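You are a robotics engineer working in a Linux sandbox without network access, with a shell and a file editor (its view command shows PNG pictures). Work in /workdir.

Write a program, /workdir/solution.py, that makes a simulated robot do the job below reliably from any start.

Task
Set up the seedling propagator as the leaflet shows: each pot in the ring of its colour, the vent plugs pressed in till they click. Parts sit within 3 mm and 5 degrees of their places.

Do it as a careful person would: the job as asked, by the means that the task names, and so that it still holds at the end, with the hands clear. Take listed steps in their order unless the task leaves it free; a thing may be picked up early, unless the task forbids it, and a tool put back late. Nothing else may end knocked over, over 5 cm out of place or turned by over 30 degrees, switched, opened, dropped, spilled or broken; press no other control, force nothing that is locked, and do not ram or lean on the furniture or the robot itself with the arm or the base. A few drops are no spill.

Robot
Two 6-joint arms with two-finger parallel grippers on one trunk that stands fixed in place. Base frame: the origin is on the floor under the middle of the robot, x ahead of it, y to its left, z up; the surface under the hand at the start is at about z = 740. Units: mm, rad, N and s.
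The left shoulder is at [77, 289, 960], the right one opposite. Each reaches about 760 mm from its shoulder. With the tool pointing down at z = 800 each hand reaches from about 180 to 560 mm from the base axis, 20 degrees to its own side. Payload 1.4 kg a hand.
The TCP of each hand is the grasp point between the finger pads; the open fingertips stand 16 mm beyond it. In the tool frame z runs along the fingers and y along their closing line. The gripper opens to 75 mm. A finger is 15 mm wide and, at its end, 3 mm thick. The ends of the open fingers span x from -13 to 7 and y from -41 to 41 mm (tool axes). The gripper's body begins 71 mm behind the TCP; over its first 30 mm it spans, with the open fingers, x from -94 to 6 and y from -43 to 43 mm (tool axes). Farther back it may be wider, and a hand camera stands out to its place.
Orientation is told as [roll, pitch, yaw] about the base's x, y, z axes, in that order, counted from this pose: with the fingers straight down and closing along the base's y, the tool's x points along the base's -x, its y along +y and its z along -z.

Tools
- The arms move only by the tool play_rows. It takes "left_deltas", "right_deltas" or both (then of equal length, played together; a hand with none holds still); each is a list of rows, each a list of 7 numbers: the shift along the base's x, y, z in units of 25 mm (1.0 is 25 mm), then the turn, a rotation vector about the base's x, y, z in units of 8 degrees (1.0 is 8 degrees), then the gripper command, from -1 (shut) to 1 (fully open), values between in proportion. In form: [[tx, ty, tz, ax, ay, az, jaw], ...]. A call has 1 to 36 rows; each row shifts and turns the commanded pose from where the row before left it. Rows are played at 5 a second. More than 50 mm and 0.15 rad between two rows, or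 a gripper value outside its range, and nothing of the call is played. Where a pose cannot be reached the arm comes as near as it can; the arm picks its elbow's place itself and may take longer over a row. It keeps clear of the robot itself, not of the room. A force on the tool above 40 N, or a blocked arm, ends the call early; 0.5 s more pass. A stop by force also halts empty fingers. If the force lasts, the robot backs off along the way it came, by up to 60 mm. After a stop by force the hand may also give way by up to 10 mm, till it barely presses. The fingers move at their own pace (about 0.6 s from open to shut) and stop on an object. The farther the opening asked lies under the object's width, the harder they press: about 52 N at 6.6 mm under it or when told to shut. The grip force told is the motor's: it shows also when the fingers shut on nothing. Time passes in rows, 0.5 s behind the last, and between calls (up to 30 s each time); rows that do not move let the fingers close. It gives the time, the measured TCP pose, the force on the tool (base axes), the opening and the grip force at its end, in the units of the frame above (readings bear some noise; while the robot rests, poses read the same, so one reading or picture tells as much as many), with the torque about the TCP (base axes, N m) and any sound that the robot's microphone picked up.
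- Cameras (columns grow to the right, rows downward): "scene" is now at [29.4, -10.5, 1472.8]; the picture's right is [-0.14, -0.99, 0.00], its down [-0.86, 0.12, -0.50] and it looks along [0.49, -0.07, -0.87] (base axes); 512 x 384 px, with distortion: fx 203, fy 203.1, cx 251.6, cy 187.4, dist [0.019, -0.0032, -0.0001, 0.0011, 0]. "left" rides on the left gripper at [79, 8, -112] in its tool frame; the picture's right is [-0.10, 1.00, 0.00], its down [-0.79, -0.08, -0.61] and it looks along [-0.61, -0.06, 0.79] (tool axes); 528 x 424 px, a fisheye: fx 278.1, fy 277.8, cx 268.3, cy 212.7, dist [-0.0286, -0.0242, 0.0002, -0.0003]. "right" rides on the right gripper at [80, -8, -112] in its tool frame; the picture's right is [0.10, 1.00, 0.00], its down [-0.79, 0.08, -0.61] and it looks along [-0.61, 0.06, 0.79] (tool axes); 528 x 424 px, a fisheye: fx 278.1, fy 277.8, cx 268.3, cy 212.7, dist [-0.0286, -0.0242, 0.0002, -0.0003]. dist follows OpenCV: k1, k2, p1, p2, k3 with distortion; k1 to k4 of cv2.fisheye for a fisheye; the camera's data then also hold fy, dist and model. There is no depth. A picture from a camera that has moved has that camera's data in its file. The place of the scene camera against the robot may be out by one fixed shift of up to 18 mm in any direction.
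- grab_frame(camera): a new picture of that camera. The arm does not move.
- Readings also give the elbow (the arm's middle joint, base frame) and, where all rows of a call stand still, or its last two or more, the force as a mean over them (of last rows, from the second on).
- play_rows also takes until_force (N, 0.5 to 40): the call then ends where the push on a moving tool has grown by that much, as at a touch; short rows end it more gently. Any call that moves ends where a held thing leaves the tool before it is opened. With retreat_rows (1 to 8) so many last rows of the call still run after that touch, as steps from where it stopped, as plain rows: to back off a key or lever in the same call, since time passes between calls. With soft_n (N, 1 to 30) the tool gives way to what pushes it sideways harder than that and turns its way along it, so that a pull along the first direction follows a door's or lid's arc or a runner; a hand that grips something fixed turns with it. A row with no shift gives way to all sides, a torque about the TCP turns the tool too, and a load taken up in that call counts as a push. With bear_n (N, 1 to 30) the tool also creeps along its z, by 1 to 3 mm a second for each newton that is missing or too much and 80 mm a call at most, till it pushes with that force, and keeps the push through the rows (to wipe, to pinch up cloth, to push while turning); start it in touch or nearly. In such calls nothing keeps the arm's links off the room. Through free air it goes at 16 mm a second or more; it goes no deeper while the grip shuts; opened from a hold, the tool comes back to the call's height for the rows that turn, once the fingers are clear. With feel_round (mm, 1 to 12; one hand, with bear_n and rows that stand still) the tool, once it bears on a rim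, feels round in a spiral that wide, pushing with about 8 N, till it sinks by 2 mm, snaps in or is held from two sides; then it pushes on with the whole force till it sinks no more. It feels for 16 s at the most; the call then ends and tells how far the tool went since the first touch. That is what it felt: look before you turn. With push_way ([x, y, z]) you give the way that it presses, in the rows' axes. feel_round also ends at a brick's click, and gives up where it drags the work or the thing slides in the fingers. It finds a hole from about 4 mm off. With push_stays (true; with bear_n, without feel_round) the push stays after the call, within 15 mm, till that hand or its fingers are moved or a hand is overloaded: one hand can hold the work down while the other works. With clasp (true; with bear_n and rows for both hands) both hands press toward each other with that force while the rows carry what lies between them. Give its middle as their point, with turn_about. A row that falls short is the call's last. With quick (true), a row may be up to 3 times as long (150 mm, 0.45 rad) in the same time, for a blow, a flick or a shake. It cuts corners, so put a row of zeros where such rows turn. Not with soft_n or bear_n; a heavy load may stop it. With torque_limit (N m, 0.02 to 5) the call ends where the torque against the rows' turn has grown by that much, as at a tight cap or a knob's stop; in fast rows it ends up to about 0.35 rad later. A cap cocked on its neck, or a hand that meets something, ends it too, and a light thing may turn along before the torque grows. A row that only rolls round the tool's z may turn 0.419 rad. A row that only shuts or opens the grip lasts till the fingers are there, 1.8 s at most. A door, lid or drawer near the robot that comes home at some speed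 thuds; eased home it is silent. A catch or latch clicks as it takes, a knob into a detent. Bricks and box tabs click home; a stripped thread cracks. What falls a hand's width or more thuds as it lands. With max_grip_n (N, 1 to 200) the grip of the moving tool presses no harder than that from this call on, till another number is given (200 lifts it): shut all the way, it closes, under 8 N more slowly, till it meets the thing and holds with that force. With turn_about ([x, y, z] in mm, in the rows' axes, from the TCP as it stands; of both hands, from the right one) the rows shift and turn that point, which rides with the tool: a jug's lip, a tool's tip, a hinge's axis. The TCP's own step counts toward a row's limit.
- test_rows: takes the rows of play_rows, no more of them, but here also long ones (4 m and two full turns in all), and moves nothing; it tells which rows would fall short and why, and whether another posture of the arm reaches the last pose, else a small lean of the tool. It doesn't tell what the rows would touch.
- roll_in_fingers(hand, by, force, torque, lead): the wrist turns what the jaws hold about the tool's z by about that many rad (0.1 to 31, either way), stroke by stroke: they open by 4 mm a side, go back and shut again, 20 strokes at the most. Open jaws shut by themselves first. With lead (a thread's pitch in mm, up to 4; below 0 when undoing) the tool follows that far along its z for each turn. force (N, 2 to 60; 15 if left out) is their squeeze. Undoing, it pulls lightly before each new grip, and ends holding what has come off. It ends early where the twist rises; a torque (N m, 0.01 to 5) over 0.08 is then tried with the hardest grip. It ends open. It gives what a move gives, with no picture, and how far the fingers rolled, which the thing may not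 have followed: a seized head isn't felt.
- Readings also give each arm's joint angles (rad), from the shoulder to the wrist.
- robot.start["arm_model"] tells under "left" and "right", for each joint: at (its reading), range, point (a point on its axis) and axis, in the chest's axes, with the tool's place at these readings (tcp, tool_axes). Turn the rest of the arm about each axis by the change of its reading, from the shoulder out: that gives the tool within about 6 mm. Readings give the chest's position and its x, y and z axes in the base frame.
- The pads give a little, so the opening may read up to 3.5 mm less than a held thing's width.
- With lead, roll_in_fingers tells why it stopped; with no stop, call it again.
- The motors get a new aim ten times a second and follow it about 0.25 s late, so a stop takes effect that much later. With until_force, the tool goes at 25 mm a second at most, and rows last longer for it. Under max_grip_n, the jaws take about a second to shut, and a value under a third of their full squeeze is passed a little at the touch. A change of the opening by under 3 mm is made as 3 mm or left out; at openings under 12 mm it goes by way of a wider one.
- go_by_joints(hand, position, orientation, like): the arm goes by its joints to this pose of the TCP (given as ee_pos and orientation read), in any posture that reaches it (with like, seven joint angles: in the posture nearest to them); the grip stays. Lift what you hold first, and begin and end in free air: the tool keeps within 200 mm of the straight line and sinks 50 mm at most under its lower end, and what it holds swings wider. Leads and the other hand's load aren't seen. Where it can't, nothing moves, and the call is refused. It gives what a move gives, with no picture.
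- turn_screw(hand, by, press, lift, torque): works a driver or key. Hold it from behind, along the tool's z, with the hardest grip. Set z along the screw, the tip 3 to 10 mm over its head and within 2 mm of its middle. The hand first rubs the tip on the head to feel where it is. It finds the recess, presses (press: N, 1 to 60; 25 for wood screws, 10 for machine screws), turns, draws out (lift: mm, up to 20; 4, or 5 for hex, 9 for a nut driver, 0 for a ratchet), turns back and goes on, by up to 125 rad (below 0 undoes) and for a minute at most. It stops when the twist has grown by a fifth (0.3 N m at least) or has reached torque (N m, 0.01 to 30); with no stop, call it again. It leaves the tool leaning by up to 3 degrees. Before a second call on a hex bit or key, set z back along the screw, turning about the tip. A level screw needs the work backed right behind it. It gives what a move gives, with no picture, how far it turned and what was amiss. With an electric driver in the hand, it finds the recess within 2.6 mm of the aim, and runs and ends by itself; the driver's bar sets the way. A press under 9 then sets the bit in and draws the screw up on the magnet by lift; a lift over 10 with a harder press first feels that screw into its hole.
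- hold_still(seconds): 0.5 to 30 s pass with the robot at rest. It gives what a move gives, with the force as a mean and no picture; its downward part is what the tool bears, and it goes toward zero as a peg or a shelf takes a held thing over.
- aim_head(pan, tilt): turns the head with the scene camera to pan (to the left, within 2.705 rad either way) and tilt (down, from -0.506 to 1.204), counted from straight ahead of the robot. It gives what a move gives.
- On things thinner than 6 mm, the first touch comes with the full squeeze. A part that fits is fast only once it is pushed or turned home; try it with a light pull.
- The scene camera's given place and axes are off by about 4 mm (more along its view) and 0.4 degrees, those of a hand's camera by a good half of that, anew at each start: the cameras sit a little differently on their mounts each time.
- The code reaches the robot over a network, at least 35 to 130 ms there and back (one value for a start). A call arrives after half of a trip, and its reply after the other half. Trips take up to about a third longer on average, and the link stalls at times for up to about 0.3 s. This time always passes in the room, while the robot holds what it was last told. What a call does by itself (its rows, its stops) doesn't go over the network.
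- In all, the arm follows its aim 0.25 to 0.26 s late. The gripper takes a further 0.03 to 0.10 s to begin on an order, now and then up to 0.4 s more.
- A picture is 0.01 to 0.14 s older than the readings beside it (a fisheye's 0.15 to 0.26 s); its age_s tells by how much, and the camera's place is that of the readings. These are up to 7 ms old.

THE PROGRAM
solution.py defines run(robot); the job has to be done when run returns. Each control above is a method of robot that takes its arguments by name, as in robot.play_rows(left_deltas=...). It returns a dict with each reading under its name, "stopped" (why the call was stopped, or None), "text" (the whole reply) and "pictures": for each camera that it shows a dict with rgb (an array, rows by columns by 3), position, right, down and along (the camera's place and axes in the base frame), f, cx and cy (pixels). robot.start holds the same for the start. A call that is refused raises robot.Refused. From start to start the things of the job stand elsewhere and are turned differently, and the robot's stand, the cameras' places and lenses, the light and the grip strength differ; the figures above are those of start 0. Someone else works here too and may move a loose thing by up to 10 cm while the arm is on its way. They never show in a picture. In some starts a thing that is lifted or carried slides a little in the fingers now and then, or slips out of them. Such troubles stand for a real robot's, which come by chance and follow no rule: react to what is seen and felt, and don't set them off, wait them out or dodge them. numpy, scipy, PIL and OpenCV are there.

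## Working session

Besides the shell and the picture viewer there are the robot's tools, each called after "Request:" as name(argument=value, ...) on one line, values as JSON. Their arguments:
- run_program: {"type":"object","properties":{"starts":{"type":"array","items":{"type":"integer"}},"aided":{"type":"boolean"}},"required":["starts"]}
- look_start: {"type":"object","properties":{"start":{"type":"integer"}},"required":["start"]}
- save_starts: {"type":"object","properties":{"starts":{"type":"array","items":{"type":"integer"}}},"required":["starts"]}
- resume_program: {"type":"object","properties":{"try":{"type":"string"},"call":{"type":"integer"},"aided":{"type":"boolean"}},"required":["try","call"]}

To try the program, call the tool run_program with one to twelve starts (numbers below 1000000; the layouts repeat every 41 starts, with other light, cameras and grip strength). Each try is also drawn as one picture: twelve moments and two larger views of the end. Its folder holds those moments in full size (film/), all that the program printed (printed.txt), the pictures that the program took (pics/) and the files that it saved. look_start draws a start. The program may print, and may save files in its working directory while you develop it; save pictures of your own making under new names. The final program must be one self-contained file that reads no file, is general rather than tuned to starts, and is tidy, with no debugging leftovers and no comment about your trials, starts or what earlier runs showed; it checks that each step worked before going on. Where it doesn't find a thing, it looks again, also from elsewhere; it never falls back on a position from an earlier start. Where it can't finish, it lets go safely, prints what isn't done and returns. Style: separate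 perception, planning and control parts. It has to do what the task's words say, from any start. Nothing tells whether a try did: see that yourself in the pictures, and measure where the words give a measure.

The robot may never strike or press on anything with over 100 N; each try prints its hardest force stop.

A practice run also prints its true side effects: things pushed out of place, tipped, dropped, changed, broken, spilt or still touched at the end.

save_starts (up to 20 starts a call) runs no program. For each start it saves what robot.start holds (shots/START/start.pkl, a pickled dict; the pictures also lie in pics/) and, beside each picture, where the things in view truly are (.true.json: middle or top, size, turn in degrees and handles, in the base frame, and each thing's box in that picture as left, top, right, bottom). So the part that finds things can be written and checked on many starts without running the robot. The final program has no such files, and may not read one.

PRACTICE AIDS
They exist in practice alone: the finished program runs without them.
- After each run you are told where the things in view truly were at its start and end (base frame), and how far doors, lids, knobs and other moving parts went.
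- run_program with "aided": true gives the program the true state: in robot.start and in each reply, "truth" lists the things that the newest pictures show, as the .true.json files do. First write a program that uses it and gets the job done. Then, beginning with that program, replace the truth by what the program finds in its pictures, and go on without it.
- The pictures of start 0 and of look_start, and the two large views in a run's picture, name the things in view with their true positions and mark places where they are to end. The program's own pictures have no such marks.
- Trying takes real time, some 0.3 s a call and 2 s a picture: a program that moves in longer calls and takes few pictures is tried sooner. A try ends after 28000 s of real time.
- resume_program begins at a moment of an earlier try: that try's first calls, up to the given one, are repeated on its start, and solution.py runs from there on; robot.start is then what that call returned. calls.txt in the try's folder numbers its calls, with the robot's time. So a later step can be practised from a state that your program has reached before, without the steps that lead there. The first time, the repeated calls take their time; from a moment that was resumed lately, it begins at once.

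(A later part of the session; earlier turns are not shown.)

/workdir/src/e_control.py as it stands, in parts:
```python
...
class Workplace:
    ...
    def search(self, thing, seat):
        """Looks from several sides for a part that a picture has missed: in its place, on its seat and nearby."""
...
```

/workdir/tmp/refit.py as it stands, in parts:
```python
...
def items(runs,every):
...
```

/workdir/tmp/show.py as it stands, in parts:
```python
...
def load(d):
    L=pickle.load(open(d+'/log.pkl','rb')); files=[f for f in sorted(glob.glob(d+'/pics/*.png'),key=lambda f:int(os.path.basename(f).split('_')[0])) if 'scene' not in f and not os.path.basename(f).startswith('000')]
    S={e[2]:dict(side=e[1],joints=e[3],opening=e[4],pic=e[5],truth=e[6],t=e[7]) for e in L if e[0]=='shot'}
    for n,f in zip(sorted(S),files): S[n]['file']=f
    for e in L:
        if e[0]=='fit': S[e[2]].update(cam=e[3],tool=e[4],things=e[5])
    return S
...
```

Request:
run_program(starts=[210,216,227,228,229,230,231,232,233,234], aided=true)

```text
start 210: the program ran to its end; ended at 1261 s after 731 calls; force stops 0; side effects: none; picture: runs/042_start210/film.png
truly, at the start (base frame, mm): green water tray middle [650.0, -119.0, 757.0], turned -158.0 degrees; grey pot rack middle [711.0, -406.0, 762.0], turned 153.0 degrees; clear dome middle [705.0, 143.0, 790.0], turned -133.0 degrees; orange seedling pot middle [488.0, -72.0, 774.0], turned -84.0 degrees; white seedling pot middle [483.0, -211.0, 773.0], turned -56.0 degrees; blue seedling pot middle [441.0, -292.0, 774.0], turned 50.0 degrees; yellow seedling pot middle [504.0, -390.0, 773.0], turned -51.0 degrees; black gauge tube middle [398.0, -42.0, 762.0], turned 74.0 degrees; orange float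 middle [472.0, 71.0, 773.0], turned 74.0 degrees; red vent plug middle [546.0, 54.0, 750.0], turned 151.0 degrees; red vent plug middle [530.0, 125.0, 750.0], turned -13.0 degrees; white seedling box inner wall middle [422.0, 520.0, 741.0], turned to 0.0 degrees (shut 90.0, open 0.0); white seedling box wall top middle [445.0, 520.0, 741.0], turned to -0.0 degrees (shut 90.0, open 0.0); white seedling box right front ear middle [467.0, 413.0, 741.0], turned to -0.0 degrees (shut 90.0, open 0.0); white seedling box front wall middle [469.0, 520.0, 741.0], turned to -0.0 degrees (shut 90.0, open 0.0); sealed seedling dish middle [495.0, 320.0, 748.0], turned 90.0 degrees
truly, at the end (base frame, mm): green water tray middle [605.0, -193.0, 757.0], turned -90.0 degrees; grey pot rack middle [604.0, -194.0, 766.0], turned -90.0 degrees; clear dome middle [605.0, -194.0, 816.0], turned -90.0 degrees; orange seedling pot middle [578.0, -137.0, 778.0], turned -113.0 degrees; white seedling pot middle [578.0, -251.0, 777.0], turned -70.0 degrees; blue seedling pot middle [630.0, -137.0, 778.0], turned 65.0 degrees; yellow seedling pot middle [633.0, -249.0, 777.0], turned -35.0 degrees; black gauge tube middle [605.0, -194.0, 766.0], turned 38.0 degrees; orange float middle [605.0, -194.0, 781.0], turned 46.0 degrees; red vent plug middle [605.0, -249.0, 848.0], turned 120.0 degrees; red vent plug middle [605.0, -139.0, 848.0], turned -73.0 degrees; white seedling box inner wall middle [422.0, 520.0, 741.0], turned to 0.0 degrees (shut 90.0, open 0.0); white seedling box wall top middle [445.0, 520.0, 741.0], turned to -0.0 degrees (shut 90.0, open 0.0); white seedling box right front ear middle [467.0, 413.0, 741.0], turned to -0.0 degrees (shut 90.0, open 0.0); white seedling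 box front wall middle [469.0, 520.0, 741.0], turned to -0.0 degrees (shut 90.0, open 0.0); sealed seedling dish middle [495.0, 320.0, 748.0], turned 90.0 degrees
truly, parts that move: white seedling box inner wall turns from 90 (shut) to 0 (open) degrees: 0 at the start, 0 to 0 on the way, 0 at the end; white seedling box wall top turns from 90 (shut) to 0 (open) degrees: -0 at the start, -0 to -0 on the way, -0 at the end; white seedling box right front ear turns from 90 (shut) to 0 (open) degrees: -0 at the start, -0 to -0 on the way, -0 at the end; white seedling box front wall turns from 90 (shut) to 0 (open) degrees: -0 at the start, -0 to -0 on the way, -0 at the end; white seedling box right side turns from 90 (shut) to 0 (open) degrees: 0 at the start, 0 to 0 on the way, 0 at the end; white seedling box right back ear turns from 90 (shut) to 0 (open) degrees: 0 at the start, 0 to 0 on the way, 0 at the end; white seedling box right lid wing turns from 90 (shut) to 0 (open) degrees: 0 at the start, 0 to 0 on the way, 0 at the end
Trying again: the right arm was stopped (the held thing left the tool).
The propagator is set up.

start 216: the program ran to its end; ended at 840 s after 470 calls; force stops 0; side effects: none; picture: runs/042_start216/film.png
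truly, at the start (base frame, mm): green water tray middle [356.0, -50.0, 757.0], turned -98.0 degrees; grey pot rack middle [519.0, -300.0, 762.0], turned 79.0 degrees; clear dome middle [412.0, 202.0, 790.0], turned -152.0 degrees; orange seedling pot middle [496.0, -10.0, 774.0], turned -53.0 degrees; white seedling pot middle [321.0, -306.0, 773.0], turned 144.0 degrees; blue seedling pot middle [236.0, -248.0, 774.0], turned -68.0 degrees; yellow seedling pot middle [229.0, -155.0, 773.0], turned 35.0 degrees; black gauge tube middle [230.0, 226.0, 762.0], turned -10.0 degrees; orange float middle [272.0, 114.0, 773.0], turned 87.0 degrees; red vent plug middle [219.0, 73.0, 750.0], turned 63.0 degrees; red vent plug middle [228.0, 297.0, 750.0], turned -137.0 degrees; sealed seedling dish middle [295.0, 420.0, 748.0], turned 90.0 degrees; moss brick middle [415.0, 420.0, 748.0], turned -2.0 degrees; white seedling box right side middle [356.0, 513.0, 741.0], turned to 0.0 degrees (shut 90.0, open 0.0); white seedling box right front ear middle [267.0, 513.0, 741.0], turned to -0.0 degrees (shut 90.0, open 0.0); white seedling box right back ear middle [443.0, 513.0, 741.0], turned to 0.0 degrees (shut 90.0, open 0.0)
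truly, at the end (base frame, mm): green water tray middle [356.0, -51.0, 757.0], turned -98.0 degrees; grey pot rack middle [355.0, -51.0, 766.0], turned 81.0 degrees; clear dome middle [355.0, -51.0, 816.0], turned -98.0 degrees; orange seedling pot middle [375.0, -110.0, 778.0], turned -46.0 degrees; white seedling pot middle [392.0, 1.0, 777.0], turned -132.0 degrees; blue seedling pot middle [321.0, -102.0, 778.0], turned -121.0 degrees; yellow seedling pot middle [338.0, 10.0, 777.0], turned 131.0 degrees; black gauge tube middle [354.0, -50.0, 766.0], turned 52.0 degrees; orange float middle [354.0, -50.0, 781.0], turned 65.0 degrees; red vent plug middle [348.0, -106.0, 848.0], turned -5.0 degrees; red vent plug middle [363.0, 3.0, 848.0], turned -40.0 degrees; sealed seedling dish middle [295.0, 420.0, 748.0], turned 90.0 degrees; white seedling box right front ear middle [267.0, 513.0, 741.0], turned to -0.0 degrees (shut 90.0, open 0.0); white seedling box right side middle [356.0, 513.0, 741.0], turned to 0.0 degrees (shut 90.0, open 0.0); moss brick middle [415.0, 420.0, 748.0], turned -2.0 degrees; white seedling box inner wall middle [222.0, 620.0, 741.0], turned to 0.0 degrees (shut 90.0, open 0.0)
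truly, parts that move: white seedling box right side turns from 90 (shut) to 0 (open) degrees: 0 at the start, 0 to 0 on the way, 0 at the end; white seedling box right front ear turns from 90 (shut) to 0 (open) degrees: -0 at the start, -0 to -0 on the way, -0 at the end; white seedling box right back ear turns from 90 (shut) to 0 (open) degrees: 0 at the start, 0 to 0 on the way, 0 at the end; white seedling box inner wall turns from 90 (shut) to 0 (open) degrees: 0 at the start, 0 to 0 on the way, 0 at the end; white seedling box right lid wing turns from 90 (shut) to 0 (open) degrees: 0 at the start, 0 to 0 on the way, 0 at the end
Trying again: the right arm was stopped (the held thing left the tool).
The propagator is set up.

start 227: the program ran to its end; ended at 897 s after 504 calls; force stops 0; side effects: none; picture: runs/042_start227/film.png
truly, at the start (base frame, mm): green water tray middle [439.0, -149.0, 757.0], turned -176.0 degrees; grey pot rack middle [666.0, -253.0, 762.0], turned 144.0 degrees; clear dome middle [577.0, 135.0, 790.0], turned -3.0 degrees; orange seedling pot middle [364.0, -430.0, 774.0], turned -60.0 degrees; white seedling pot middle [374.0, -336.0, 773.0], turned -46.0 degrees; blue seedling pot middle [445.0, -314.0, 774.0], turned -93.0 degrees; yellow seedling pot middle [640.0, -110.0, 773.0], turned 128.0 degrees; black gauge tube middle [381.0, 120.0, 762.0], turned 77.0 degrees; orange float middle [394.0, -5.0, 773.0], turned 83.0 degrees; red vent plug middle [436.0, 194.0, 750.0], turned 73.0 degrees; red vent plug middle [671.0, -20.0, 750.0], turned 93.0 degrees; white seedling box right front ear middle [417.0, 463.0, 741.0], turned to -0.0 degrees (shut 90.0, open 0.0); sealed seedling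 dish middle [445.0, 370.0, 748.0], turned 90.0 degrees; white seedling box inner wall middle [372.0, 570.0, 741.0], turned to 0.0 degrees (shut 90.0, open 0.0); white seedling box wall top middle [395.0, 570.0, 741.0], turned to -0.0 degrees (shut 90.0, open 0.0); white seedling box front wall middle [419.0, 570.0, 741.0], turned to -0.0 degrees (shut 90.0, open 0.0)
truly, at the end (base frame, mm): green water tray middle [429.0, -139.0, 757.0], turned 120.0 degrees; grey pot rack middle [428.0, -140.0, 766.0], turned 120.0 degrees; clear dome middle [428.0, -138.0, 816.0], turned -60.0 degrees; orange seedling pot middle [480.0, -173.0, 778.0], turned -29.0 degrees; white seedling pot middle [424.0, -77.0, 777.0], turned -16.0 degrees; blue seedling pot middle [433.0, -200.0, 778.0], turned -78.0 degrees; yellow seedling pot middle [377.0, -105.0, 777.0], turned 142.0 degrees; black gauge tube middle [428.0, -140.0, 766.0], turned 53.0 degrees; orange float middle [429.0, -139.0, 781.0], turned 69.0 degrees; red vent plug middle [401.0, -91.0, 848.0], turned 43.0 degrees; red vent plug middle [456.0, -186.0, 848.0], turned 154.0 degrees; white seedling box right front ear middle [417.0, 463.0, 741.0], turned to -0.0 degrees (shut 90.0, open 0.0); white seedling box inner wall middle [372.0, 570.0, 741.0], turned to 0.0 degrees (shut 90.0, open 0.0); white seedling box wall top middle [395.0, 570.0, 741.0], turned to -0.0 degrees (shut 90.0, open 0.0); sealed seedling dish middle [445.0, 370.0, 748.0], turned 90.0 degrees; white seedling box front wall middle [419.0, 570.0, 741.0], turned to -0.0 degrees (shut 90.0, open 0.0)
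truly, parts that move: white seedling box right front ear turns from 90 (shut) to 0 (open) degrees: -0 at the start, -0 to -0 on the way, -0 at the end; white seedling box inner wall turns from 90 (shut) to 0 (open) degrees: 0 at the start, 0 to 0 on the way, 0 at the end; white seedling box wall top turns from 90 (shut) to 0 (open) degrees: -0 at the start, -0 to -0 on the way, -0 at the end; white seedling box front wall turns from 90 (shut) to 0 (open) degrees: -0 at the start, -0 to -0 on the way, -0 at the end; white seedling box right side turns from 90 (shut) to 0 (open) degrees: 0 at the start, 0 to 0 on the way, 0 at the end; white seedling box right back ear turns from 90 (shut) to 0 (open) degrees: 0 at the start, 0 to 0 on the way, 0 at the end; white seedling box right lid wing turns from 90 (shut) to 0 (open) degrees: 0 at the start, 0 to 0 on the way, 0 at the end
The propagator is set up.

start 228: the program ran to its end; ended at 894 s after 510 calls; force stops 0; side effects: none; picture: runs/042_start228/film.png
truly, at the start (base frame, mm): green water tray middle [344.0, -94.0, 757.0], turned 90.0 degrees; grey pot rack middle [632.0, -264.0, 762.0], turned -147.0 degrees; clear dome middle [586.0, 170.0, 790.0], turned -7.0 degrees; orange seedling pot middle [379.0, -268.0, 774.0], turned 0.0 degrees; white seedling pot middle [507.0, -104.0, 773.0], turned 178.0 degrees; blue seedling pot middle [414.0, -423.0, 774.0], turned 54.0 degrees; yellow seedling pot middle [647.0, -60.0, 773.0], turned -101.0 degrees; black gauge tube middle [534.0, -45.0, 762.0], turned -132.0 degrees; orange float middle [368.0, 120.0, 773.0], turned 128.0 degrees; red vent plug middle [395.0, 198.0, 750.0], turned 57.0 degrees; red vent plug middle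 [291.0, 177.0, 750.0], turned -161.0 degrees; sealed seedling dish middle [395.0, 420.0, 748.0], turned 90.0 degrees; moss brick middle [515.0, 420.0, 748.0], turned -2.0 degrees; white seedling box right front ear middle [367.0, 513.0, 741.0], turned to -0.0 degrees (shut 90.0, open 0.0)
truly, at the end (base frame, mm): green water tray middle [344.0, -94.0, 757.0], turned 90.0 degrees; grey pot rack middle [344.0, -94.0, 766.0], turned -90.0 degrees; clear dome middle [344.0, -93.0, 816.0], turned -90.0 degrees; orange seedling pot middle [316.0, -39.0, 778.0], turned 29.0 degrees; white seedling pot middle [317.0, -152.0, 777.0], turned 178.0 degrees; blue seedling pot middle [371.0, -37.0, 778.0], turned 99.0 degrees; yellow seedling pot middle [373.0, -149.0, 777.0], turned -131.0 degrees; black gauge tube middle [343.0, -94.0, 766.0], turned -149.0 degrees; orange float middle [343.0, -93.0, 781.0], turned 110.0 degrees; red vent plug middle [344.0, -38.0, 848.0], turned 12.0 degrees; red vent plug middle [344.0, -148.0, 848.0], turned -176.0 degrees; sealed seedling dish middle [395.0, 420.0, 748.0], turned 90.0 degrees; white seedling box right front ear middle [367.0, 513.0, 741.0], turned to -0.0 degrees (shut 90.0, open 0.0); white seedling box inner wall middle [322.0, 620.0, 741.0], turned to 0.0 degrees (shut 90.0, open 0.0); white seedling box wall top middle [345.0, 620.0, 741.0], turned to -0.0 degrees (shut 90.0, open 0.0); white seedling box front wall middle [369.0, 620.0, 741.0], turned to -0.0 degrees (shut 90.0, open 0.0)
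truly, parts that move: white seedling box right front ear turns from 90 (shut) to 0 (open) degrees: -0 at the start, -0 to -0 on the way, -0 at the end; white seedling box inner wall turns from 90 (shut) to 0 (open) degrees: 0 at the start, 0 to 0 on the way, 0 at the end; white seedling box wall top turns from 90 (shut) to 0 (open) degrees: -0 at the start, -0 to -0 on the way, -0 at the end; white seedling box front wall turns from 90 (shut) to 0 (open) degrees: -0 at the start, -0 to -0 on the way, -0 at the end; white seedling box right side turns from 90 (shut) to 0 (open) degrees: 0 at the start, 0 to 0 on the way, 0 at the end; white seedling box right back ear turns from 90 (shut) to 0 (open) degrees: 0 at the start, 0 to 0 on the way, 0 at the end; white seedling box right lid wing turns from 90 (shut) to 0 (open) degrees: 0 at the start, 0 to 0 on the way, 0 at the end
The propagator is set up.

start 229: the program ran to its end; ended at 783 s after 439 calls; force stops 0; side effects: none; picture: runs/042_start229/film.png
truly, at the start (base frame, mm): green water tray middle [346.0, -62.0, 757.0], turned 159.0 degrees; grey pot rack middle [555.0, -346.0, 762.0], turned -122.0 degrees; clear dome middle [497.0, 226.0, 790.0], turned -163.0 degrees; orange seedling pot middle [334.0, -440.0, 774.0], turned -66.0 degrees; white seedling pot middle [329.0, -337.0, 773.0], turned -73.0 degrees; blue seedling pot middle [535.0, -123.0, 774.0], turned 53.0 degrees; yellow seedling pot middle [558.0, -23.0, 773.0], turned 80.0 degrees; black gauge tube middle [450.0, 98.0, 762.0], turned 26.0 degrees; orange float middle [306.0, 120.0, 773.0], turned 105.0 degrees; red vent plug middle [278.0, 190.0, 750.0], turned -66.0 degrees; red vent plug middle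 [368.0, 83.0, 750.0], turned 43.0 degrees; sealed seedling dish middle [345.0, 370.0, 748.0], turned 90.0 degrees; moss brick middle [465.0, 370.0, 748.0], turned -2.0 degrees; white seedling box right front ear middle [317.0, 463.0, 741.0], turned to -0.0 degrees (shut 90.0, open 0.0); white seedling box right side middle [406.0, 463.0, 741.0], turned to 0.0 degrees (shut 90.0, open 0.0); white seedling box right back ear middle [493.0, 463.0, 741.0], turned to 0.0 degrees (shut 90.0, open 0.0)
truly, at the end (base frame, mm): green water tray middle [346.0, -62.0, 757.0], turned 159.0 degrees; grey pot rack middle [345.0, -62.0, 766.0], turned -21.0 degrees; clear dome middle [345.0, -62.0, 816.0], turned 159.0 degrees; orange seedling pot middle [284.0, -67.0, 778.0], turned 33.0 degrees; white seedling pot middle [389.0, -107.0, 777.0], turned -33.0 degrees; blue seedling pot middle [303.0, -17.0, 778.0], turned 66.0 degrees; yellow seedling pot middle [406.0, -58.0, 777.0], turned 89.0 degrees; black gauge tube middle [346.0, -62.0, 766.0], turned -24.0 degrees; orange float middle [346.0, -62.0, 781.0], turned 84.0 degrees; red vent plug middle [293.0, -43.0, 848.0], turned -43.0 degrees; red vent plug middle [396.0, -82.0, 848.0], turned 67.0 degrees; white seedling box right front ear middle [317.0, 463.0, 741.0], turned to -0.0 degrees (shut 90.0, open 0.0); sealed seedling dish middle [345.0, 370.0, 748.0], turned 90.0 degrees; white seedling box inner wall middle [271.0, 570.0, 741.0], turned to 0.0 degrees (shut 90.0, open 0.0); white seedling box wall top middle [295.0, 570.0, 741.0], turned to -0.0 degrees (shut 90.0, open 0.0); white seedling box front wall middle [319.0, 570.0, 741.0], turned to -0.0 degrees (shut 90.0, open 0.0)
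truly, parts that move: white seedling box right front ear turns from 90 (shut) to 0 (open) degrees: -0 at the start, -0 to -0 on the way, -0 at the end; white seedling box right side turns from 90 (shut) to 0 (open) degrees: 0 at the start, 0 to 0 on the way, 0 at the end; white seedling box right back ear turns from 90 (shut) to 0 (open) degrees: 0 at the start, 0 to 0 on the way, 0 at the end; white seedling box inner wall turns from 90 (shut) to 0 (open) degrees: 0 at the start, 0 to 0 on the way, 0 at the end; white seedling box wall top turns from 90 (shut) to 0 (open) degrees: -0 at the start, -0 to -0 on the way, -0 at the end; white seedling box front wall turns from 90 (shut) to 0 (open) degrees: -0 at the start, -0 to -0 on the way, -0 at the end; white seedling box right lid wing turns from 90 (shut) to 0 (open) degrees: 0 at the start, 0 to 0 on the way, 0 at the end
Trying again: the blue pot is not where it was.
Trying again: the blue pot rests otherwise than it seemed to.
The propagator is set up.

start 230: the program ran to its end; ended at 714 s after 418 calls; force stops 0; side effects: none; picture: runs/042_start230/film.png
truly, at the start (base frame, mm): green water tray middle [417.0, -79.0, 757.0], turned -96.0 degrees; grey pot rack middle [655.0, -131.0, 762.0], turned 107.0 degrees; clear dome middle [545.0, 217.0, 790.0], turned -68.0 degrees; orange seedling pot middle [537.0, -120.0, 774.0], turned 92.0 degrees; white seedling pot middle [496.0, -326.0, 773.0], turned -150.0 degrees; blue seedling pot middle [260.0, 37.0, 774.0], turned -134.0 degrees; yellow seedling pot middle [388.0, -323.0, 773.0], turned 102.0 degrees; black gauge tube middle [354.0, 119.0, 762.0], turned 31.0 degrees; orange float middle [322.0, 71.0, 773.0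], turned 124.0 degrees; red vent plug middle [507.0, 367.0, 750.0], turned 13.0 degrees; red vent plug middle [619.0, 46.0, 750.0], turned -54.0 degrees; sealed seedling dish middle [395.0, 470.0, 748.0], turned 90.0 degrees; white seedling box right front ear middle [367.0, 563.0, 741.0], turned to -0.0 degrees (shut 90.0, open 0.0); white seedling box right side middle [456.0, 563.0, 741.0], turned to 0.0 degrees (shut 90.0, open 0.0); moss brick middle [515.0, 470.0, 748.0], turned -2.0 degrees; white seedling box inner wall middle [322.0, 670.0, 741.0], turned to 0.0 degrees (shut 90.0, open 0.0)
truly, at the end (base frame, mm): green water tray middle [417.0, -79.0, 757.0], turned -96.0 degrees; grey pot rack middle [417.0, -79.0, 766.0], turned 84.0 degrees; clear dome middle [416.0, -79.0, 816.0], turned -96.0 degrees; orange seedling pot middle [438.0, -136.0, 778.0], turned 10.0 degrees; white seedling pot middle [451.0, -25.0, 777.0], turned -126.0 degrees; blue seedling pot middle [385.0, -132.0, 778.0], turned 176.0 degrees; yellow seedling pot middle [396.0, -21.0, 777.0], turned 141.0 degrees; black gauge tube middle [417.0, -80.0, 766.0], turned -17.0 degrees; orange float middle [417.0, -80.0, 781.0], turned 90.0 degrees; red vent plug middle [422.0, -25.0, 848.0], turned -37.0 degrees; red vent plug middle [411.0, -134.0, 848.0], turned -76.0 degrees; sealed seedling dish middle [395.0, 470.0, 748.0], turned 90.0 degrees; white seedling box right front ear middle [367.0, 563.0, 741.0], turned to -0.0 degrees (shut 90.0, open 0.0); white seedling box inner wall middle [322.0, 670.0, 741.0], turned to 0.0 degrees (shut 90.0, open 0.0); white seedling box wall top middle [345.0, 670.0, 741.0], turned to -0.0 degrees (shut 90.0, open 0.0); white seedling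 box right side middle [456.0, 563.0, 741.0], turned to 0.0 degrees (shut 90.0, open 0.0)
truly, parts that move: white seedling box right front ear turns from 90 (shut) to 0 (open) degrees: -0 at the start, -0 to -0 on the way, -0 at the end; white seedling box right side turns from 90 (shut) to 0 (open) degrees: 0 at the start, 0 to 0 on the way, 0 at the end; white seedling box inner wall turns from 90 (shut) to 0 (open) degrees: 0 at the start, 0 to 0 on the way, 0 at the end; white seedling box wall top turns from 90 (shut) to 0 (open) degrees: -0 at the start, -0 to -0 on the way, -0 at the end; white seedling box right back ear turns from 90 (shut) to 0 (open) degrees: 0 at the start, 0 to 0 on the way, 0 at the end; white seedling box right lid wing turns from 90 (shut) to 0 (open) degrees: 0 at the start, 0 to 0 on the way, 0 at the end
Trying again: the orange pot is not where it was.
The propagator is set up.

start 231: the program ran to its end; ended at 858 s after 525 calls; force stops 0; side effects: none; picture: runs/042_start231/film.png
truly, at the start (base frame, mm): green water tray middle [566.0, -205.0, 757.0], turned -77.0 degrees; grey pot rack middle [743.0, -514.0, 762.0], turned 34.0 degrees; clear dome middle [656.0, 73.0, 790.0], turned 91.0 degrees; orange seedling pot middle [508.0, -475.0, 774.0], turned -8.0 degrees; white seedling pot middle [555.0, -397.0, 773.0], turned 20.0 degrees; blue seedling pot middle [427.0, -378.0, 774.0], turned 126.0 degrees; yellow seedling pot middle [699.0, -298.0, 773.0], turned -10.0 degrees; black gauge tube middle [448.0, 129.0, 762.0], turned 169.0 degrees; orange float middle [455.0, -62.0, 773.0], turned 104.0 degrees; red vent plug middle [401.0, -168.0, 750.0], turned -45.0 degrees; red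 vent plug middle [402.0, 74.0, 750.0], turned -113.0 degrees; white seedling box inner wall middle [372.0, 470.0, 741.0], turned to 0.0 degrees (shut 90.0, open 0.0); white seedling box wall top middle [395.0, 470.0, 741.0], turned to -0.0 degrees (shut 90.0, open 0.0); white seedling box right front ear middle [417.0, 363.0, 741.0], turned to -0.0 degrees (shut 90.0, open 0.0); white seedling box front wall middle [419.0, 470.0, 741.0], turned to -0.0 degrees (shut 90.0, open 0.0); sealed seedling dish middle [445.0, 270.0, 748.0], turned 90.0 degrees
truly, at the end (base frame, mm): green water tray middle [566.0, -205.0, 757.0], turned -77.0 degrees; grey pot rack middle [565.0, -205.0, 766.0], turned 103.0 degrees; clear dome middle [566.0, -204.0, 816.0], turned 103.0 degrees; orange seedling pot middle [602.0, -252.0, 778.0], turned 5.0 degrees; white seedling pot middle [580.0, -144.0, 777.0], turned 152.0 degrees; blue seedling pot middle [552.0, -267.0, 778.0], turned -144.0 degrees; yellow seedling pot middle [527.0, -155.0, 777.0], turned 3.0 degrees; black gauge tube middle [565.0, -204.0, 766.0], turned 133.0 degrees; orange float middle [565.0, -204.0, 781.0], turned 73.0 degrees; red vent plug middle [553.0, -151.0, 848.0], turned -62.0 degrees; red vent plug middle [578.0, -258.0, 848.0], turned -160.0 degrees; white seedling box inner wall middle [372.0, 470.0, 741.0], turned to 0.0 degrees (shut 90.0, open 0.0); white seedling box wall top middle [395.0, 470.0, 741.0], turned to -0.0 degrees (shut 90.0, open 0.0); white seedling box front wall middle [419.0, 470.0, 741.0], turned to -0.0 degrees (shut 90.0, open 0.0); white seedling box right front ear middle [417.0, 363.0, 741.0], turned to -0.0 degrees (shut 90.0, open 0.0); white seedling box left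 front ear middle [417.0, 577.0, 741.0], turned to -0.0 degrees (shut 90.0, open 0.0)
truly, parts that move: white seedling box inner wall turns from 90 (shut) to 0 (open) degrees: 0 at the start, 0 to 0 on the way, 0 at the end; white seedling box wall top turns from 90 (shut) to 0 (open) degrees: -0 at the start, -0 to -0 on the way, -0 at the end; white seedling box right front ear turns from 90 (shut) to 0 (open) degrees: -0 at the start, -0 to -0 on the way, -0 at the end; white seedling box front wall turns from 90 (shut) to 0 (open) degrees: -0 at the start, -0 to -0 on the way, -0 at the end; white seedling box left front ear turns from 90 (shut) to 0 (open) degrees: -0 at the start, -0 to -0 on the way, -0 at the end; white seedling box right side turns from 90 (shut) to 0 (open) degrees: 0 at the start, 0 to 0 on the way, 0 at the end; white seedling box right back ear turns from 90 (shut) to 0 (open) degrees: 0 at the start, 0 to 0 on the way, 0 at the end; white seedling box right lid wing turns from 90 (shut) to 0 (open) degrees: 0 at the start, 0 to 0 on the way, 0 at the end
The propagator is set up.

start 232: the program ran to its end; ended at 815 s after 500 calls; force stops 0; side effects: none; picture: runs/042_start232/film.png
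truly, at the start (base frame, mm): green water tray middle [390.0, -129.0, 757.0], turned -17.0 degrees; grey pot rack middle [627.0, -298.0, 762.0], turned -171.0 degrees; clear dome middle [605.0, 124.0, 790.0], turned -52.0 degrees; orange seedling pot middle [628.0, -43.0, 774.0], turned 175.0 degrees; white seedling pot middle [469.0, -299.0, 773.0], turned -29.0 degrees; blue seedling pot middle [350.0, -334.0, 774.0], turned 129.0 degrees; yellow seedling pot middle [424.0, -401.0, 773.0], turned 90.0 degrees; black gauge tube middle [377.0, 108.0, 762.0], turned 2.0 degrees; orange float middle [334.0, -9.0, 773.0], turned 92.0 degrees; red vent plug middle [402.0, 1.0, 750.0], turned 118.0 degrees; red vent plug middle [388.0, 198.0, 750.0], turned 23.0 degrees; sealed seedling dish middle [395.0, 320.0, 748.0], turned 90.0 degrees; moss brick middle [515.0, 320.0, 748.0], turned -2.0 degrees; white seedling box right front ear middle [367.0, 413.0, 741.0], turned to -0.0 degrees (shut 90.0, open 0.0); white seedling box right side middle [456.0, 413.0, 741.0], turned to 0.0 degrees (shut 90.0, open 0.0); white seedling box right back ear middle [543.0, 413.0, 741.0], turned to 0.0 degrees (shut 90.0, open 0.0)
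truly, at the end (base frame, mm): green water tray middle [390.0, -129.0, 757.0], turned -17.0 degrees; grey pot rack middle [389.0, -130.0, 766.0], turned 162.0 degrees; clear dome middle [389.0, -130.0, 816.0], turned -18.0 degrees; orange seedling pot middle [452.0, -120.0, 778.0], turned -173.0 degrees; white seedling pot middle [346.0, -86.0, 777.0], turned 13.0 degrees; blue seedling pot middle [433.0, -173.0, 778.0], turned 173.0 degrees; yellow seedling pot middle [328.0, -138.0, 777.0], turned 117.0 degrees; black gauge tube middle [390.0, -131.0, 766.0], turned 13.0 degrees; orange float middle [389.0, -131.0, 781.0], turned 75.0 degrees; red vent plug middle [441.0, -146.0, 848.0], turned 100.0 degrees; red vent plug middle [337.0, -113.0, 848.0], turned -11.0 degrees; white seedling box inner wall middle [322.0, 520.0, 741.0], turned to 0.0 degrees (shut 90.0, open 0.0); white seedling box right front ear middle [367.0, 413.0, 741.0], turned to -0.0 degrees (shut 90.0, open 0.0); white seedling box wall top middle [345.0, 520.0, 741.0], turned to -0.0 degrees (shut 90.0, open 0.0); white seedling box front wall middle [369.0, 520.0, 741.0], turned to -0.0 degrees (shut 90.0, open 0.0); sealed seedling dish middle [395.0, 320.0, 748.0], turned 90.0 degrees
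truly, parts that move: white seedling box right front ear turns from 90 (shut) to 0 (open) degrees: -0 at the start, -0 to -0 on the way, -0 at the end; white seedling box right side turns from 90 (shut) to 0 (open) degrees: 0 at the start, 0 to 0 on the way, 0 at the end; white seedling box right back ear turns from 90 (shut) to 0 (open) degrees: 0 at the start, 0 to 0 on the way, 0 at the end; white seedling box inner wall turns from 90 (shut) to 0 (open) degrees: 0 at the start, 0 to 0 on the way, 0 at the end; white seedling box wall top turns from 90 (shut) to 0 (open) degrees: -0 at the start, -0 to -0 on the way, -0 at the end; white seedling box front wall turns from 90 (shut) to 0 (open) degrees: -0 at the start, -0 to -0 on the way, -0 at the end; white seedling box right lid wing turns from 90 (shut) to 0 (open) degrees: 0 at the start, 0 to 0 on the way, 0 at the end
The propagator is set up.

start 233: the program ran to its end; ended at 806 s after 490 calls; force stops 0; side effects: none; picture: runs/042_start233/film.png
truly, at the start (base frame, mm): green water tray middle [439.0, -165.0, 757.0], turned 36.0 degrees; grey pot rack middle [547.0, -388.0, 762.0], turned 171.0 degrees; clear dome middle [451.0, 131.0, 790.0], turned 155.0 degrees; orange seedling pot middle [244.0, -411.0, 774.0], turned -173.0 degrees; white seedling pot middle [256.0, -322.0, 773.0], turned 122.0 degrees; blue seedling pot middle [211.0, -221.0, 774.0], turned 64.0 degrees; yellow seedling pot middle [333.0, -407.0, 773.0], turned -74.0 degrees; black gauge tube middle [197.0, -73.0, 762.0], turned -95.0 degrees; orange float middle [195.0, -14.0, 773.0], turned 60.0 degrees; red vent plug middle [272.0, -136.0, 750.0], turned 19.0 degrees; red vent plug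 middle [305.0, 18.0, 750.0], turned 13.0 degrees; sealed seedling dish middle [295.0, 370.0, 748.0], turned 90.0 degrees
truly, at the end (base frame, mm): green water tray middle [439.0, -165.0, 757.0], turned 36.0 degrees; grey pot rack middle [439.0, -165.0, 766.0], turned 36.0 degrees; clear dome middle [438.0, -164.0, 816.0], turned 36.0 degrees; orange seedling pot middle [410.0, -218.0, 778.0], turned 88.0 degrees; white seedling pot middle [499.0, -153.0, 777.0], turned 172.0 degrees; blue seedling pot middle [378.0, -175.0, 778.0], turned -20.0 degrees; yellow seedling pot middle [467.0, -109.0, 777.0], turned -38.0 degrees; black gauge tube middle [439.0, -166.0, 766.0], turned 152.0 degrees; orange float middle [439.0, -166.0, 781.0], turned 141.0 degrees; red vent plug middle [393.0, -197.0, 848.0], turned -64.0 degrees; red vent plug middle [482.0, -132.0, 848.0], turned -26.0 degrees; white seedling box right front ear middle [267.0, 463.0, 741.0], turned to -0.0 degrees (shut 90.0, open 0.0); sealed seedling dish middle [295.0, 370.0, 748.0], turned 90.0 degrees; white seedling box right side middle [356.0, 463.0, 741.0], turned to 0.0 degrees (shut 90.0, open 0.0); white seedling box inner wall middle [222.0, 570.0, 741.0], turned to 0.0 degrees (shut 90.0, open 0.0); white seedling box wall top middle [245.0, 570.0, 741.0], turned to -0.0 degrees (shut 90.0, open 0.0)
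truly, parts that move: white seedling box right front ear turns from 90 (shut) to 0 (open) degrees: -0 at the start, -0 to -0 on the way, -0 at the end; white seedling box right side turns from 90 (shut) to 0 (open) degrees: 0 at the start, 0 to 0 on the way, 0 at the end; white seedling box inner wall turns from 90 (shut) to 0 (open) degrees: 0 at the start, 0 to 0 on the way, 0 at the end; white seedling box wall top turns from 90 (shut) to 0 (open) degrees: -0 at the start, -0 to -0 on the way, -0 at the end; white seedling box right back ear turns from 90 (shut) to 0 (open) degrees: 0 at the start, 0 to 0 on the way, 0 at the end; white seedling box right lid wing turns from 90 (shut) to 0 (open) degrees: 0 at the start, 0 to 0 on the way, 0 at the end
The propagator is set up.

start 234: the program ran to its end; ended at 762 s after 451 calls; force stops 0; side effects: none; picture: runs/042_start234/film.png
truly, at the start (base frame, mm): green water tray middle [454.0, -189.0, 757.0], turned -38.0 degrees; grey pot rack middle [509.0, -485.0, 762.0], turned -146.0 degrees; clear dome middle [523.0, 80.0, 790.0], turned 17.0 degrees; orange seedling pot middle [202.0, -539.0, 774.0], turned 172.0 degrees; white seedling pot middle [357.0, -512.0, 773.0], turned 4.0 degrees; blue seedling pot middle [253.0, -401.0, 774.0], turned -121.0 degrees; yellow seedling pot middle [465.0, -343.0, 773.0], turned 176.0 degrees; black gauge tube middle [303.0, -146.0, 762.0], turned 173.0 degrees; orange float middle [336.0, -49.0, 773.0], turned 57.0 degrees; red vent plug middle [293.0, -266.0, 750.0], turned -146.0 degrees; red vent plug middle [291.0, 165.0, 750.0], turned 115.0 degrees; sealed seedling dish middle [295.0, 270.0, 748.0], turned 90.0 degrees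; moss brick middle [415.0, 270.0, 748.0], turned -2.0 degrees; white seedling box right front ear middle [267.0, 363.0, 741.0], turned to -0.0 degrees (shut 90.0, open 0.0); white seedling box right side middle [356.0, 363.0, 741.0], turned to 0.0 degrees (shut 90.0, open 0.0); white seedling box right back ear middle [443.0, 363.0, 741.0], turned to 0.0 degrees (shut 90.0, open 0.0)
truly, at the end (base frame, mm): green water tray middle [454.0, -189.0, 757.0], turned -38.0 degrees; grey pot rack middle [454.0, -190.0, 766.0], turned -38.0 degrees; clear dome middle [453.0, -189.0, 816.0], turned -38.0 degrees; orange seedling pot middle [393.0, -175.0, 778.0], turned -77.0 degrees; white seedling pot middle [480.0, -245.0, 777.0], turned 25.0 degrees; blue seedling pot middle [428.0, -134.0, 778.0], turned -26.0 degrees; yellow seedling pot middle [516.0, -202.0, 777.0], turned -176.0 degrees; black gauge tube middle [454.0, -191.0, 766.0], turned 172.0 degrees; orange float middle [454.0, -191.0, 781.0], turned 20.0 degrees; red vent plug middle [497.0, -223.0, 848.0], turned -93.0 degrees; red vent plug middle [410.0, -155.0, 848.0], turned 64.0 degrees; white seedling box inner wall middle [222.0, 470.0, 741.0], turned to 0.0 degrees (shut 90.0, open 0.0); white seedling box wall top middle [245.0, 470.0, 741.0], turned to -0.0 degrees (shut 90.0, open 0.0); white seedling box front wall middle [269.0, 470.0, 741.0], turned to -0.0 degrees (shut 90.0, open 0.0); white seedling box right front ear middle [267.0, 363.0, 741.0], turned to -0.0 degrees (shut 90.0, open 0.0); white seedling box middle [356.0, 470.0, 741.0], turned -90.0 degrees
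truly, parts that move: white seedling box right front ear turns from 90 (shut) to 0 (open) degrees: -0 at the start, -0 to -0 on the way, -0 at the end; white seedling box right side turns from 90 (shut) to 0 (open) degrees: 0 at the start, 0 to 0 on the way, 0 at the end; white seedling box right back ear turns from 90 (shut) to 0 (open) degrees: 0 at the start, 0 to 0 on the way, 0 at the end; white seedling box inner wall turns from 90 (shut) to 0 (open) degrees: 0 at the start, 0 to 0 on the way, 0 at the end; white seedling box wall top turns from 90 (shut) to 0 (open) degrees: -0 at the start, -0 to -0 on the way, -0 at the end; white seedling box front wall turns from 90 (shut) to 0 (open) degrees: -0 at the start, -0 to -0 on the way, -0 at the end; white seedling box back wall turns from 90 (shut) to 0 (open) degrees: -0 at the start, -0 to -0 on the way, -0 at the end; white seedling box right lid wing turns from 90 (shut) to 0 (open) degrees: 0 at the start, 0 to 0 on the way, 0 at the end
Trying again: the right arm was stopped (the held thing left the tool).
The propagator is set up.
```

```bash
cd /workdir; export OMP_NUM_THREADS=1 OPENBLAS_NUM_THREADS=1; python tmp/final.py 042 2>&1 | cut -c1-220; python tmp/sum.py 042 | sed -E 's/ S:(rack|dome) (END.*)?$//' | awk '/^042/ || /\[|S:|AGAIN|d[0-9.]+ .*d[0-9.]+/' | cut -c1-260
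```

```text
042_start210 rack 1.4 dome 1.0 tube 1.0/1.0 t0 float 0.0/1.0 t0 y 2.2/1.0 t0 w 1.4/2.0 t0 b 1.4/2.0 t0 o 1.4/0.0 t0
042_start216 rack 1.0 dome 1.0 tube 1.4/2.2 t0 float 0.0/2.2 t0 y 1.7/2.0 t0 w 1.8/1.5 t0 b 1.4/0.8 t0 o 2.2/0.2 t0
042_start227 rack 1.4 dome 1.4 tube 0.0/1.4 t0 float 1.4/0.0 t0 y 0.4/1.2 t0 w 1.2/0.4 t0 b 2.0/1.2 t0 o 2.1/1.1 t0
042_start228 rack 0.0 dome 1.0 tube 1.0/1.0 t0 float 1.0/1.4 t0 y 2.2/2.2 t0 w 2.0/2.0 t0 b 1.0/1.0 t0 o 1.4/1.4 t0
042_start229 rack 1.0 dome 1.0 tube 1.0/0.0 t0 float 0.0/0.0 t0 y 1.5/2.3 t0 w 1.4/0.5 t0 b 0.7/0.5 t0 o 1.0/0.1 t0
042_start230 rack 0.0 dome 1.0 tube 1.0/1.0 t0 float 0.0/1.0 t0 y 0.5/0.5 t0 w 1.7/1.7 t0 b 0.7/0.7 t0 o 1.5/1.5 t0
042_start231 rack 1.0 dome 1.0 tube 1.0/1.4 t0 float 0.0/1.4 t0 y 1.8/1.5 t0 w 1.3/0.5 t0 b 1.5/1.4 t0 o 2.4/3.3 t0
042_start232 rack 1.4 dome 1.4 tube 1.4/2.0 t0 float 1.0/2.2 t0 y 0.7/0.7 t0 w 2.2/1.8 t0 b 0.9/3.2 t0 o 2.1/0.7 t0
042_start233 rack 0.0 dome 1.4 tube 1.0/1.0 t0 float 0.0/1.0 t0 y 1.9/1.9 t0 w 1.5/1.5 t0 b 1.1/1.1 t0 o 1.8/1.8 t0
042_start234 rack 1.0 dome 1.0 tube 1.0/2.0 t0 float 0.0/2.0 t0 y 1.7/1.3 t0 w 1.7/1.5 t0 b 1.5/1.7 t0 o 1.8/0.8 t0
042_start210 
   262 rack r7/15(0.5) T:'stopped in row 4 (right hand): the held thing left the tool; the commanded p [the right arm was stopped (the held thing left the tool)]
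   455 float r12/20(0.7) .... d32.3 ... d0.94 r2.03 ok 
  1163 plug r28/30(1.6) . d7.42 .. d1.47 P12 r0.72 ok
042_start216 
    62 rack r7/15(0.1) T:'stopped in row 4 (right hand): the held thing left the tool; the commanded p [the right arm was stopped (the held thing left the tool)]
   133 rack r7/5(1.0) .... d4.11 .. d5.3 .... d4.9 ... d1.28 r1.81 ok 
042_start227 
   299 float r12/10(0.0) ... d39.2 .. d0.81 r0.86 ok 
042_start228 
   130 rack r7/15(0.2) .. d4.16 ... d1.37 r1.72 ok 
   711 plug l28/10(0.0) .. d6.13 ... d0.92 P12 r0.94 ok 
042_start229 
    59 rack r7/15(0.2) ..... d4.86 .... d1.9 r1.69 ok 
   477 blue pot r42/10(0.2) AGAIN [the blue pot is not where it was] S:blue reloc 
   504 blue pot r42/75(8.0) RF78/0.76/t0 [the blue pot rests otherwise than it seemed to] 
042_start230 
   411 orange pot r42/10(0.2) AGAIN [the orange pot is not where it was] S:orange reloc 
042_start231 
   126 rack r16/50(20.5)> AGAIN AGAIN r4.94
   240 tube r22/30(1.6) . d22.4 .. d1.19 r1.7 ok 
   299 float r12/15(0.2) . d40.0 ... d2.91 r2.24 ok 
042_start232 
   136 rack r7/10(0.2) ..... d4.68 .. d0.7 r1.35 ok 
042_start233 
   723 plug r28/5(0.1) .... d6.44 . d1.71 P9 r0.66 ok
042_start234 
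    61 rack r7/15(0.1) T:'stopped in row 23 (right hand): the held thing left the tool; the commanded [the right arm was stopped (the held thing left the tool)] S:rack reloc 
```

```bash
cd /workdir; ls start0 start0/pics; ls shots/123 shots/123/pics; cat shots/123/pics/*scene*.true.json | head -c 2500; cat tmp/final.py
```

```text
start0:
pics

start0/pics:
000_left.json
000_left.png
000_right.json
000_right.png
000_scene.json
000_scene.png
shots/123:
pics
start.pkl

shots/123/pics:
000_left.json
000_left.png
000_left.true.json
000_right.json
000_right.png
000_right.true.json
000_scene.json
000_scene.png
000_scene.true.json
{"time_s": 0.0, "things": [{"name": "green water tray", "centre": [534.0, 18.0, 757.0], "size": [202.0, 132.0, 34.0], "yaw": 86.0, "tilt": 0, "foot_top_z": [740.0, 774.0], "box": [206, 149, 258, 181]}, {"name": "grey pot rack", "centre": [478.0, -238.0, 762.0], "size": [179.0, 109.0, 44.0], "yaw": -9.0, "tilt": 0, "foot_top_z": [740.0, 784.0], "box": [284, 155, 313, 192]}, {"name": "clear dome", "centre": [644.0, 265.0, 790.0], "size": [192.0, 122.0, 100.0], "yaw": 29.0, "tilt": 0, "foot_top_z": [740.0, 840.0], "box": [151, 135, 163, 155]}, {"name": "orange seedling pot", "centre": [284.0, -409.0, 774.0], "size": [42.0, 42.0, 68.0], "yaw": 91.0, "tilt": 0, "foot_top_z": [740.0, 808.0], "box": [349, 204, 365, 218]}, {"name": "white seedling pot", "centre": [303.0, -332.0, 773.0], "size": [42.0, 42.0, 67.0], "yaw": 23.0, "tilt": 0, "foot_top_z": [740.0, 807.0], "box": [327, 201, 341, 214]}, {"name": "blue seedling pot", "centre": [482.0, -369.0, 774.0], "size": [42.0, 42.0, 68.0], "yaw": 145.0, "tilt": 0, "foot_top_z": [740.0, 808.0], "box": [325, 159, 337, 173]}, {"name": "yellow seedling pot", "centre": [388.0, -355.0, 773.0], "size": [42.0, 42.0,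 66.0], "yaw": 88.0, "tilt": 0, "foot_top_z": [740.0, 806.0], "box": [327, 179, 340, 194]}, {"name": "black gauge tube", "centre": [374.0, 205.0, 762.0], "size": [22.0, 22.0, 44.0], "yaw": -93.0, "tilt": 0, "foot_top_z": [740.0, 784.0], "box": [179, 198, 189, 209]}, {"name": "orange float", "centre": [352.0, 103.0, 773.0], "size": [14.0, 14.0, 66.0], "yaw": 80.0, "tilt": 0, "foot_top_z": [740.0, 806.0], "box": [208, 200, 215, 210]}, {"name": "red vent plug", "centre": [344.0, -164.0, 750.0], "size": [28.0, 28.0, 20.0], "yaw": 85.0, "tilt": 0, "foot_top_z": [740.0, 760.0], "box": [280, 199, 288, 208]}, {"name": "red vent plug", "centre": [321.0, 248.0, 750.0], "size": [28.0, 28.0, 20.0], "yaw": 52.0, "tilt": 0, "foot_top_z": [740.0, 760.0], "box": [166, 218, 176, 223]}, {"name": "sealed seedling dish", "centre": [345.0, 420.0, 748.0], "size": [54.0, 54.0, 17.0], "yaw": 90.0, "tilt": 0, "foot_top_z": [740.0, 757.0], "box": [114, 210, 133, 225]}]}# final offsets of the parts from their places: against the part that takes them / against the tray
import sys,glob,pickle,numpy as np
R={"yellow": (56, 27), "white": (56, -27), "blue": (-56, 27), "orange": (-56, -27)}
def rot(a): a=np.radians(a); return np.array([[np.cos(a),-np.sin(a)],[np.sin(a),np.cos(a)]])
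for d in [x for a in sys.argv[1:] for x in sorted(glob.glob(f'/workdir/runs/{a}*'))]:
    L=pickle.load(open(d+'/log.pkl','rb')); T={}; P=[]
    for e in L:
        if e[0]=='shot':
            for t in e[6]: T[t['name']]=t
            p=[t for t in e[6] if 'plug' in t['name']]
            if len(p)==2: P=p
    if not T: continue
    c=lambda n:np.array(T[n]['centre'][:2]); tr,ra,do,tu,fl='green water tray','grey pot rack','clear dome','black gauge tube','orange float'
    ty=T[tr]['yaw']; near=lambda y:ty+180*round((y-ty)/180); n=np.linalg.norm
    o=[f"rack {n(c(ra)-c(tr)):.1f} dome {n(c(do)-c(tr)):.1f} tube {n(c(tu)-c(ra)):.1f}/{n(c(tu)-c(tr)):.1f} t{T[tu]['tilt']} float {n(c(fl)-c(tu)):.1f}/{n(c(fl)-c(tr)):.1f} t{T[fl]['tilt']}"]
    for k,v in R.items():
        m=k+' seedling pot'; o.append(f"{k[0]} {n(c(m)-c(ra)-rot(T[ra]['yaw'])@v):.1f}/{n(c(m)-c(tr)-rot(near(T[ra]['yaw']))@v):.1f} t{T[m]['tilt']}")
    print(d.split('/')[-1],*o)
```

View /workdir/start0/pics/000_scene.png

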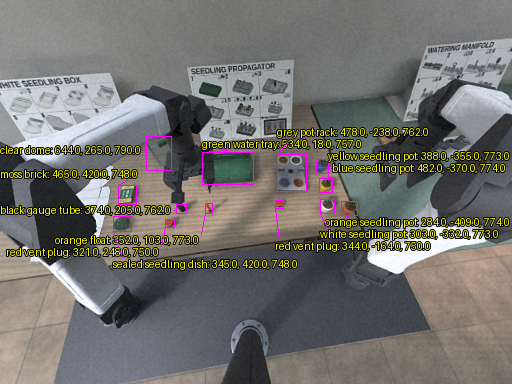

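```bash
cd /workdir; export OMP_NUM_THREADS=1 OPENBLAS_NUM_THREADS=1; cat > tmp/potbias.py <<'EOF'
import sys,glob,pickle,re,numpy as np
np.set_printoptions(precision=2,suppress=True,linewidth=200)
R={"yellow": (56, 27), "white": (56, -27), "blue": (-56, 27), "orange": (-56, -27)}
def rot(a): a=np.radians(a); return np.array([[np.cos(a),-np.sin(a)],[np.sin(a),np.cos(a)]])
rows=[]
vec=lambda s:np.array([float(x) for x in s.split()])
for d in [x for a in sys.argv[1:] for x in sorted(glob.glob(f'/workdir/runs/{a}*'))]:
    L=pickle.load(open(d+'/log.pkl','rb')); T={}; fits={}
    for e in L:
        if e[0]=='shot':
            for t in e[6]: T[t['name']]=t
        if e[0]=='fit': fits[e[2]]=e
    tr,ra='green water tray','grey pot rack'; c=lambda n:np.array(T[n]['centre'][:2]); ty=T[tr]['yaw']; near=lambda y:ty+180*round((y-ty)/180)
    cur=None; last={}
    for l in open(d+'/dbg.txt'):
        m=re.search(r'MOVE (\w+)',l)
        if m: cur=m.group(1)
        m=re.search(r'#(\d+) m',l)
        if m: n=int(m.group(1))
        m=re.search(r' down \[(.*?)\]',l)
        if m: dn=vec(m.group(1)); nd=n
        m=re.search(r'released \[(.*?)\]',l)
        if m and cur in R: last[cur]=(nd,dn,vec(m.group(1)))
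    for k,(n,dn,rel) in last.items():
        m=k+' seedling pot'
        if abs(T[m]['centre'][2]-777.5)>1: continue
        o1=c(m)-c(ra)-rot(T[ra]['yaw'])@R[k]; o2=c(m)-c(tr)-rot(near(T[ra]['yaw']))@R[k]
        cam,tool=fits[n][3],fits[n][4]; a=c(m)-cam[:2,3]; a/=np.linalg.norm(a); M=np.array([a,[-a[1],a[0]]]); s=1 if fits[n][1]=='left' else -1
        M[1]*=s
        rows.append(np.r_[M@o1,M@o2,-M@dn[:2],-M@rel[:2],s,list(R).index(k), rot(-T[ra]['yaw'])@o1])
A=np.array(rows); print(len(A))
for name,i in (('to rack',0),('to tray',2),('est down',4),('est released',6)):
    print(name,'mean',A[:,i:i+2].mean(0),'sd',A[:,i:i+2].std(0),'rms',np.sqrt((A[:,i:i+2]**2).sum(1).mean()).round(2),'pct',np.percentile(np.hypot(*A[:,i:i+2].T),[50,90,97,100]))
print('true - est released', (A[:,:2]-A[:,6:8]).mean(0),(A[:,:2]-A[:,6:8]).std(0)); print('released - down',(A[:,6:8]-A[:,4:6]).mean(0),(A[:,6:8]-A[:,4:6]).std(0))
for s in (1,-1): print(s,(A[:,8]==s).sum(),A[A[:,8]==s,:8].mean(0))
for i,k in enumerate(R): print(k,A[A[:,9]==i,10:].mean(0),A[A[:,9]==i,10:].std(0))
print(np.corrcoef(A[:,:8].T))
EOF
python tmp/potbias.py 034 038 039 041 042
```

```text
200
to rack mean [ 0.38 -0.04] sd [1.12 0.96] rms 1.52 pct [1.41 2.22 2.53 2.83]
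to tray mean [ 0.19 -0.14] sd [1.41 1.2 ] rms 1.87 pct [1.52 2.83 3.41 3.93]
est down mean [ 0.65 -0.01] sd [1.21 0.89] rms 1.64 pct [1.34 2.41 3.16 4.11]
est released mean [ 0.69 -0.02] sd [1.25 0.94] rms 1.71 pct [1.5  2.44 2.91 4.47]
true - est released [-0.31 -0.01] [1.   0.76]
released - down [ 0.04 -0.02] [0.5  0.46]
1 17 [0.7  0.87 0.74 0.95 0.62 0.79 0.4  0.6 ]
-1 183 [ 0.35 -0.12  0.14 -0.24  0.65 -0.08  0.72 -0.08]
yellow [0.11 0.01] [0.9  1.14]
white [ 0.39 -0.1 ] [0.95 1.14]
blue [ 0.04 -0.13] [1.09 1.07]
orange [ 0.03 -0.05] [1.06 1.12]
[[ 1.   -0.03  0.71 -0.05  0.6   0.02  0.64  0.08]
 [-0.03  1.   -0.08  0.68 -0.03  0.74 -0.07  0.68]
 [ 0.71 -0.08  1.   -0.11  0.5  -0.05  0.54  0.03]
 [-0.05  0.68 -0.11  1.   -0.01  0.6  -0.03  0.54]
 [ 0.6  -0.03  0.5  -0.01  1.    0.05  0.92  0.09]
 [ 0.02  0.74 -0.05  0.6   0.05  1.    0.03  0.88]
 [ 0.64 -0.07  0.54 -0.03  0.92  0.03  1.    0.06]
 [ 0.08  0.68  0.03  0.54  0.09  0.88  0.06  1.  ]]
```

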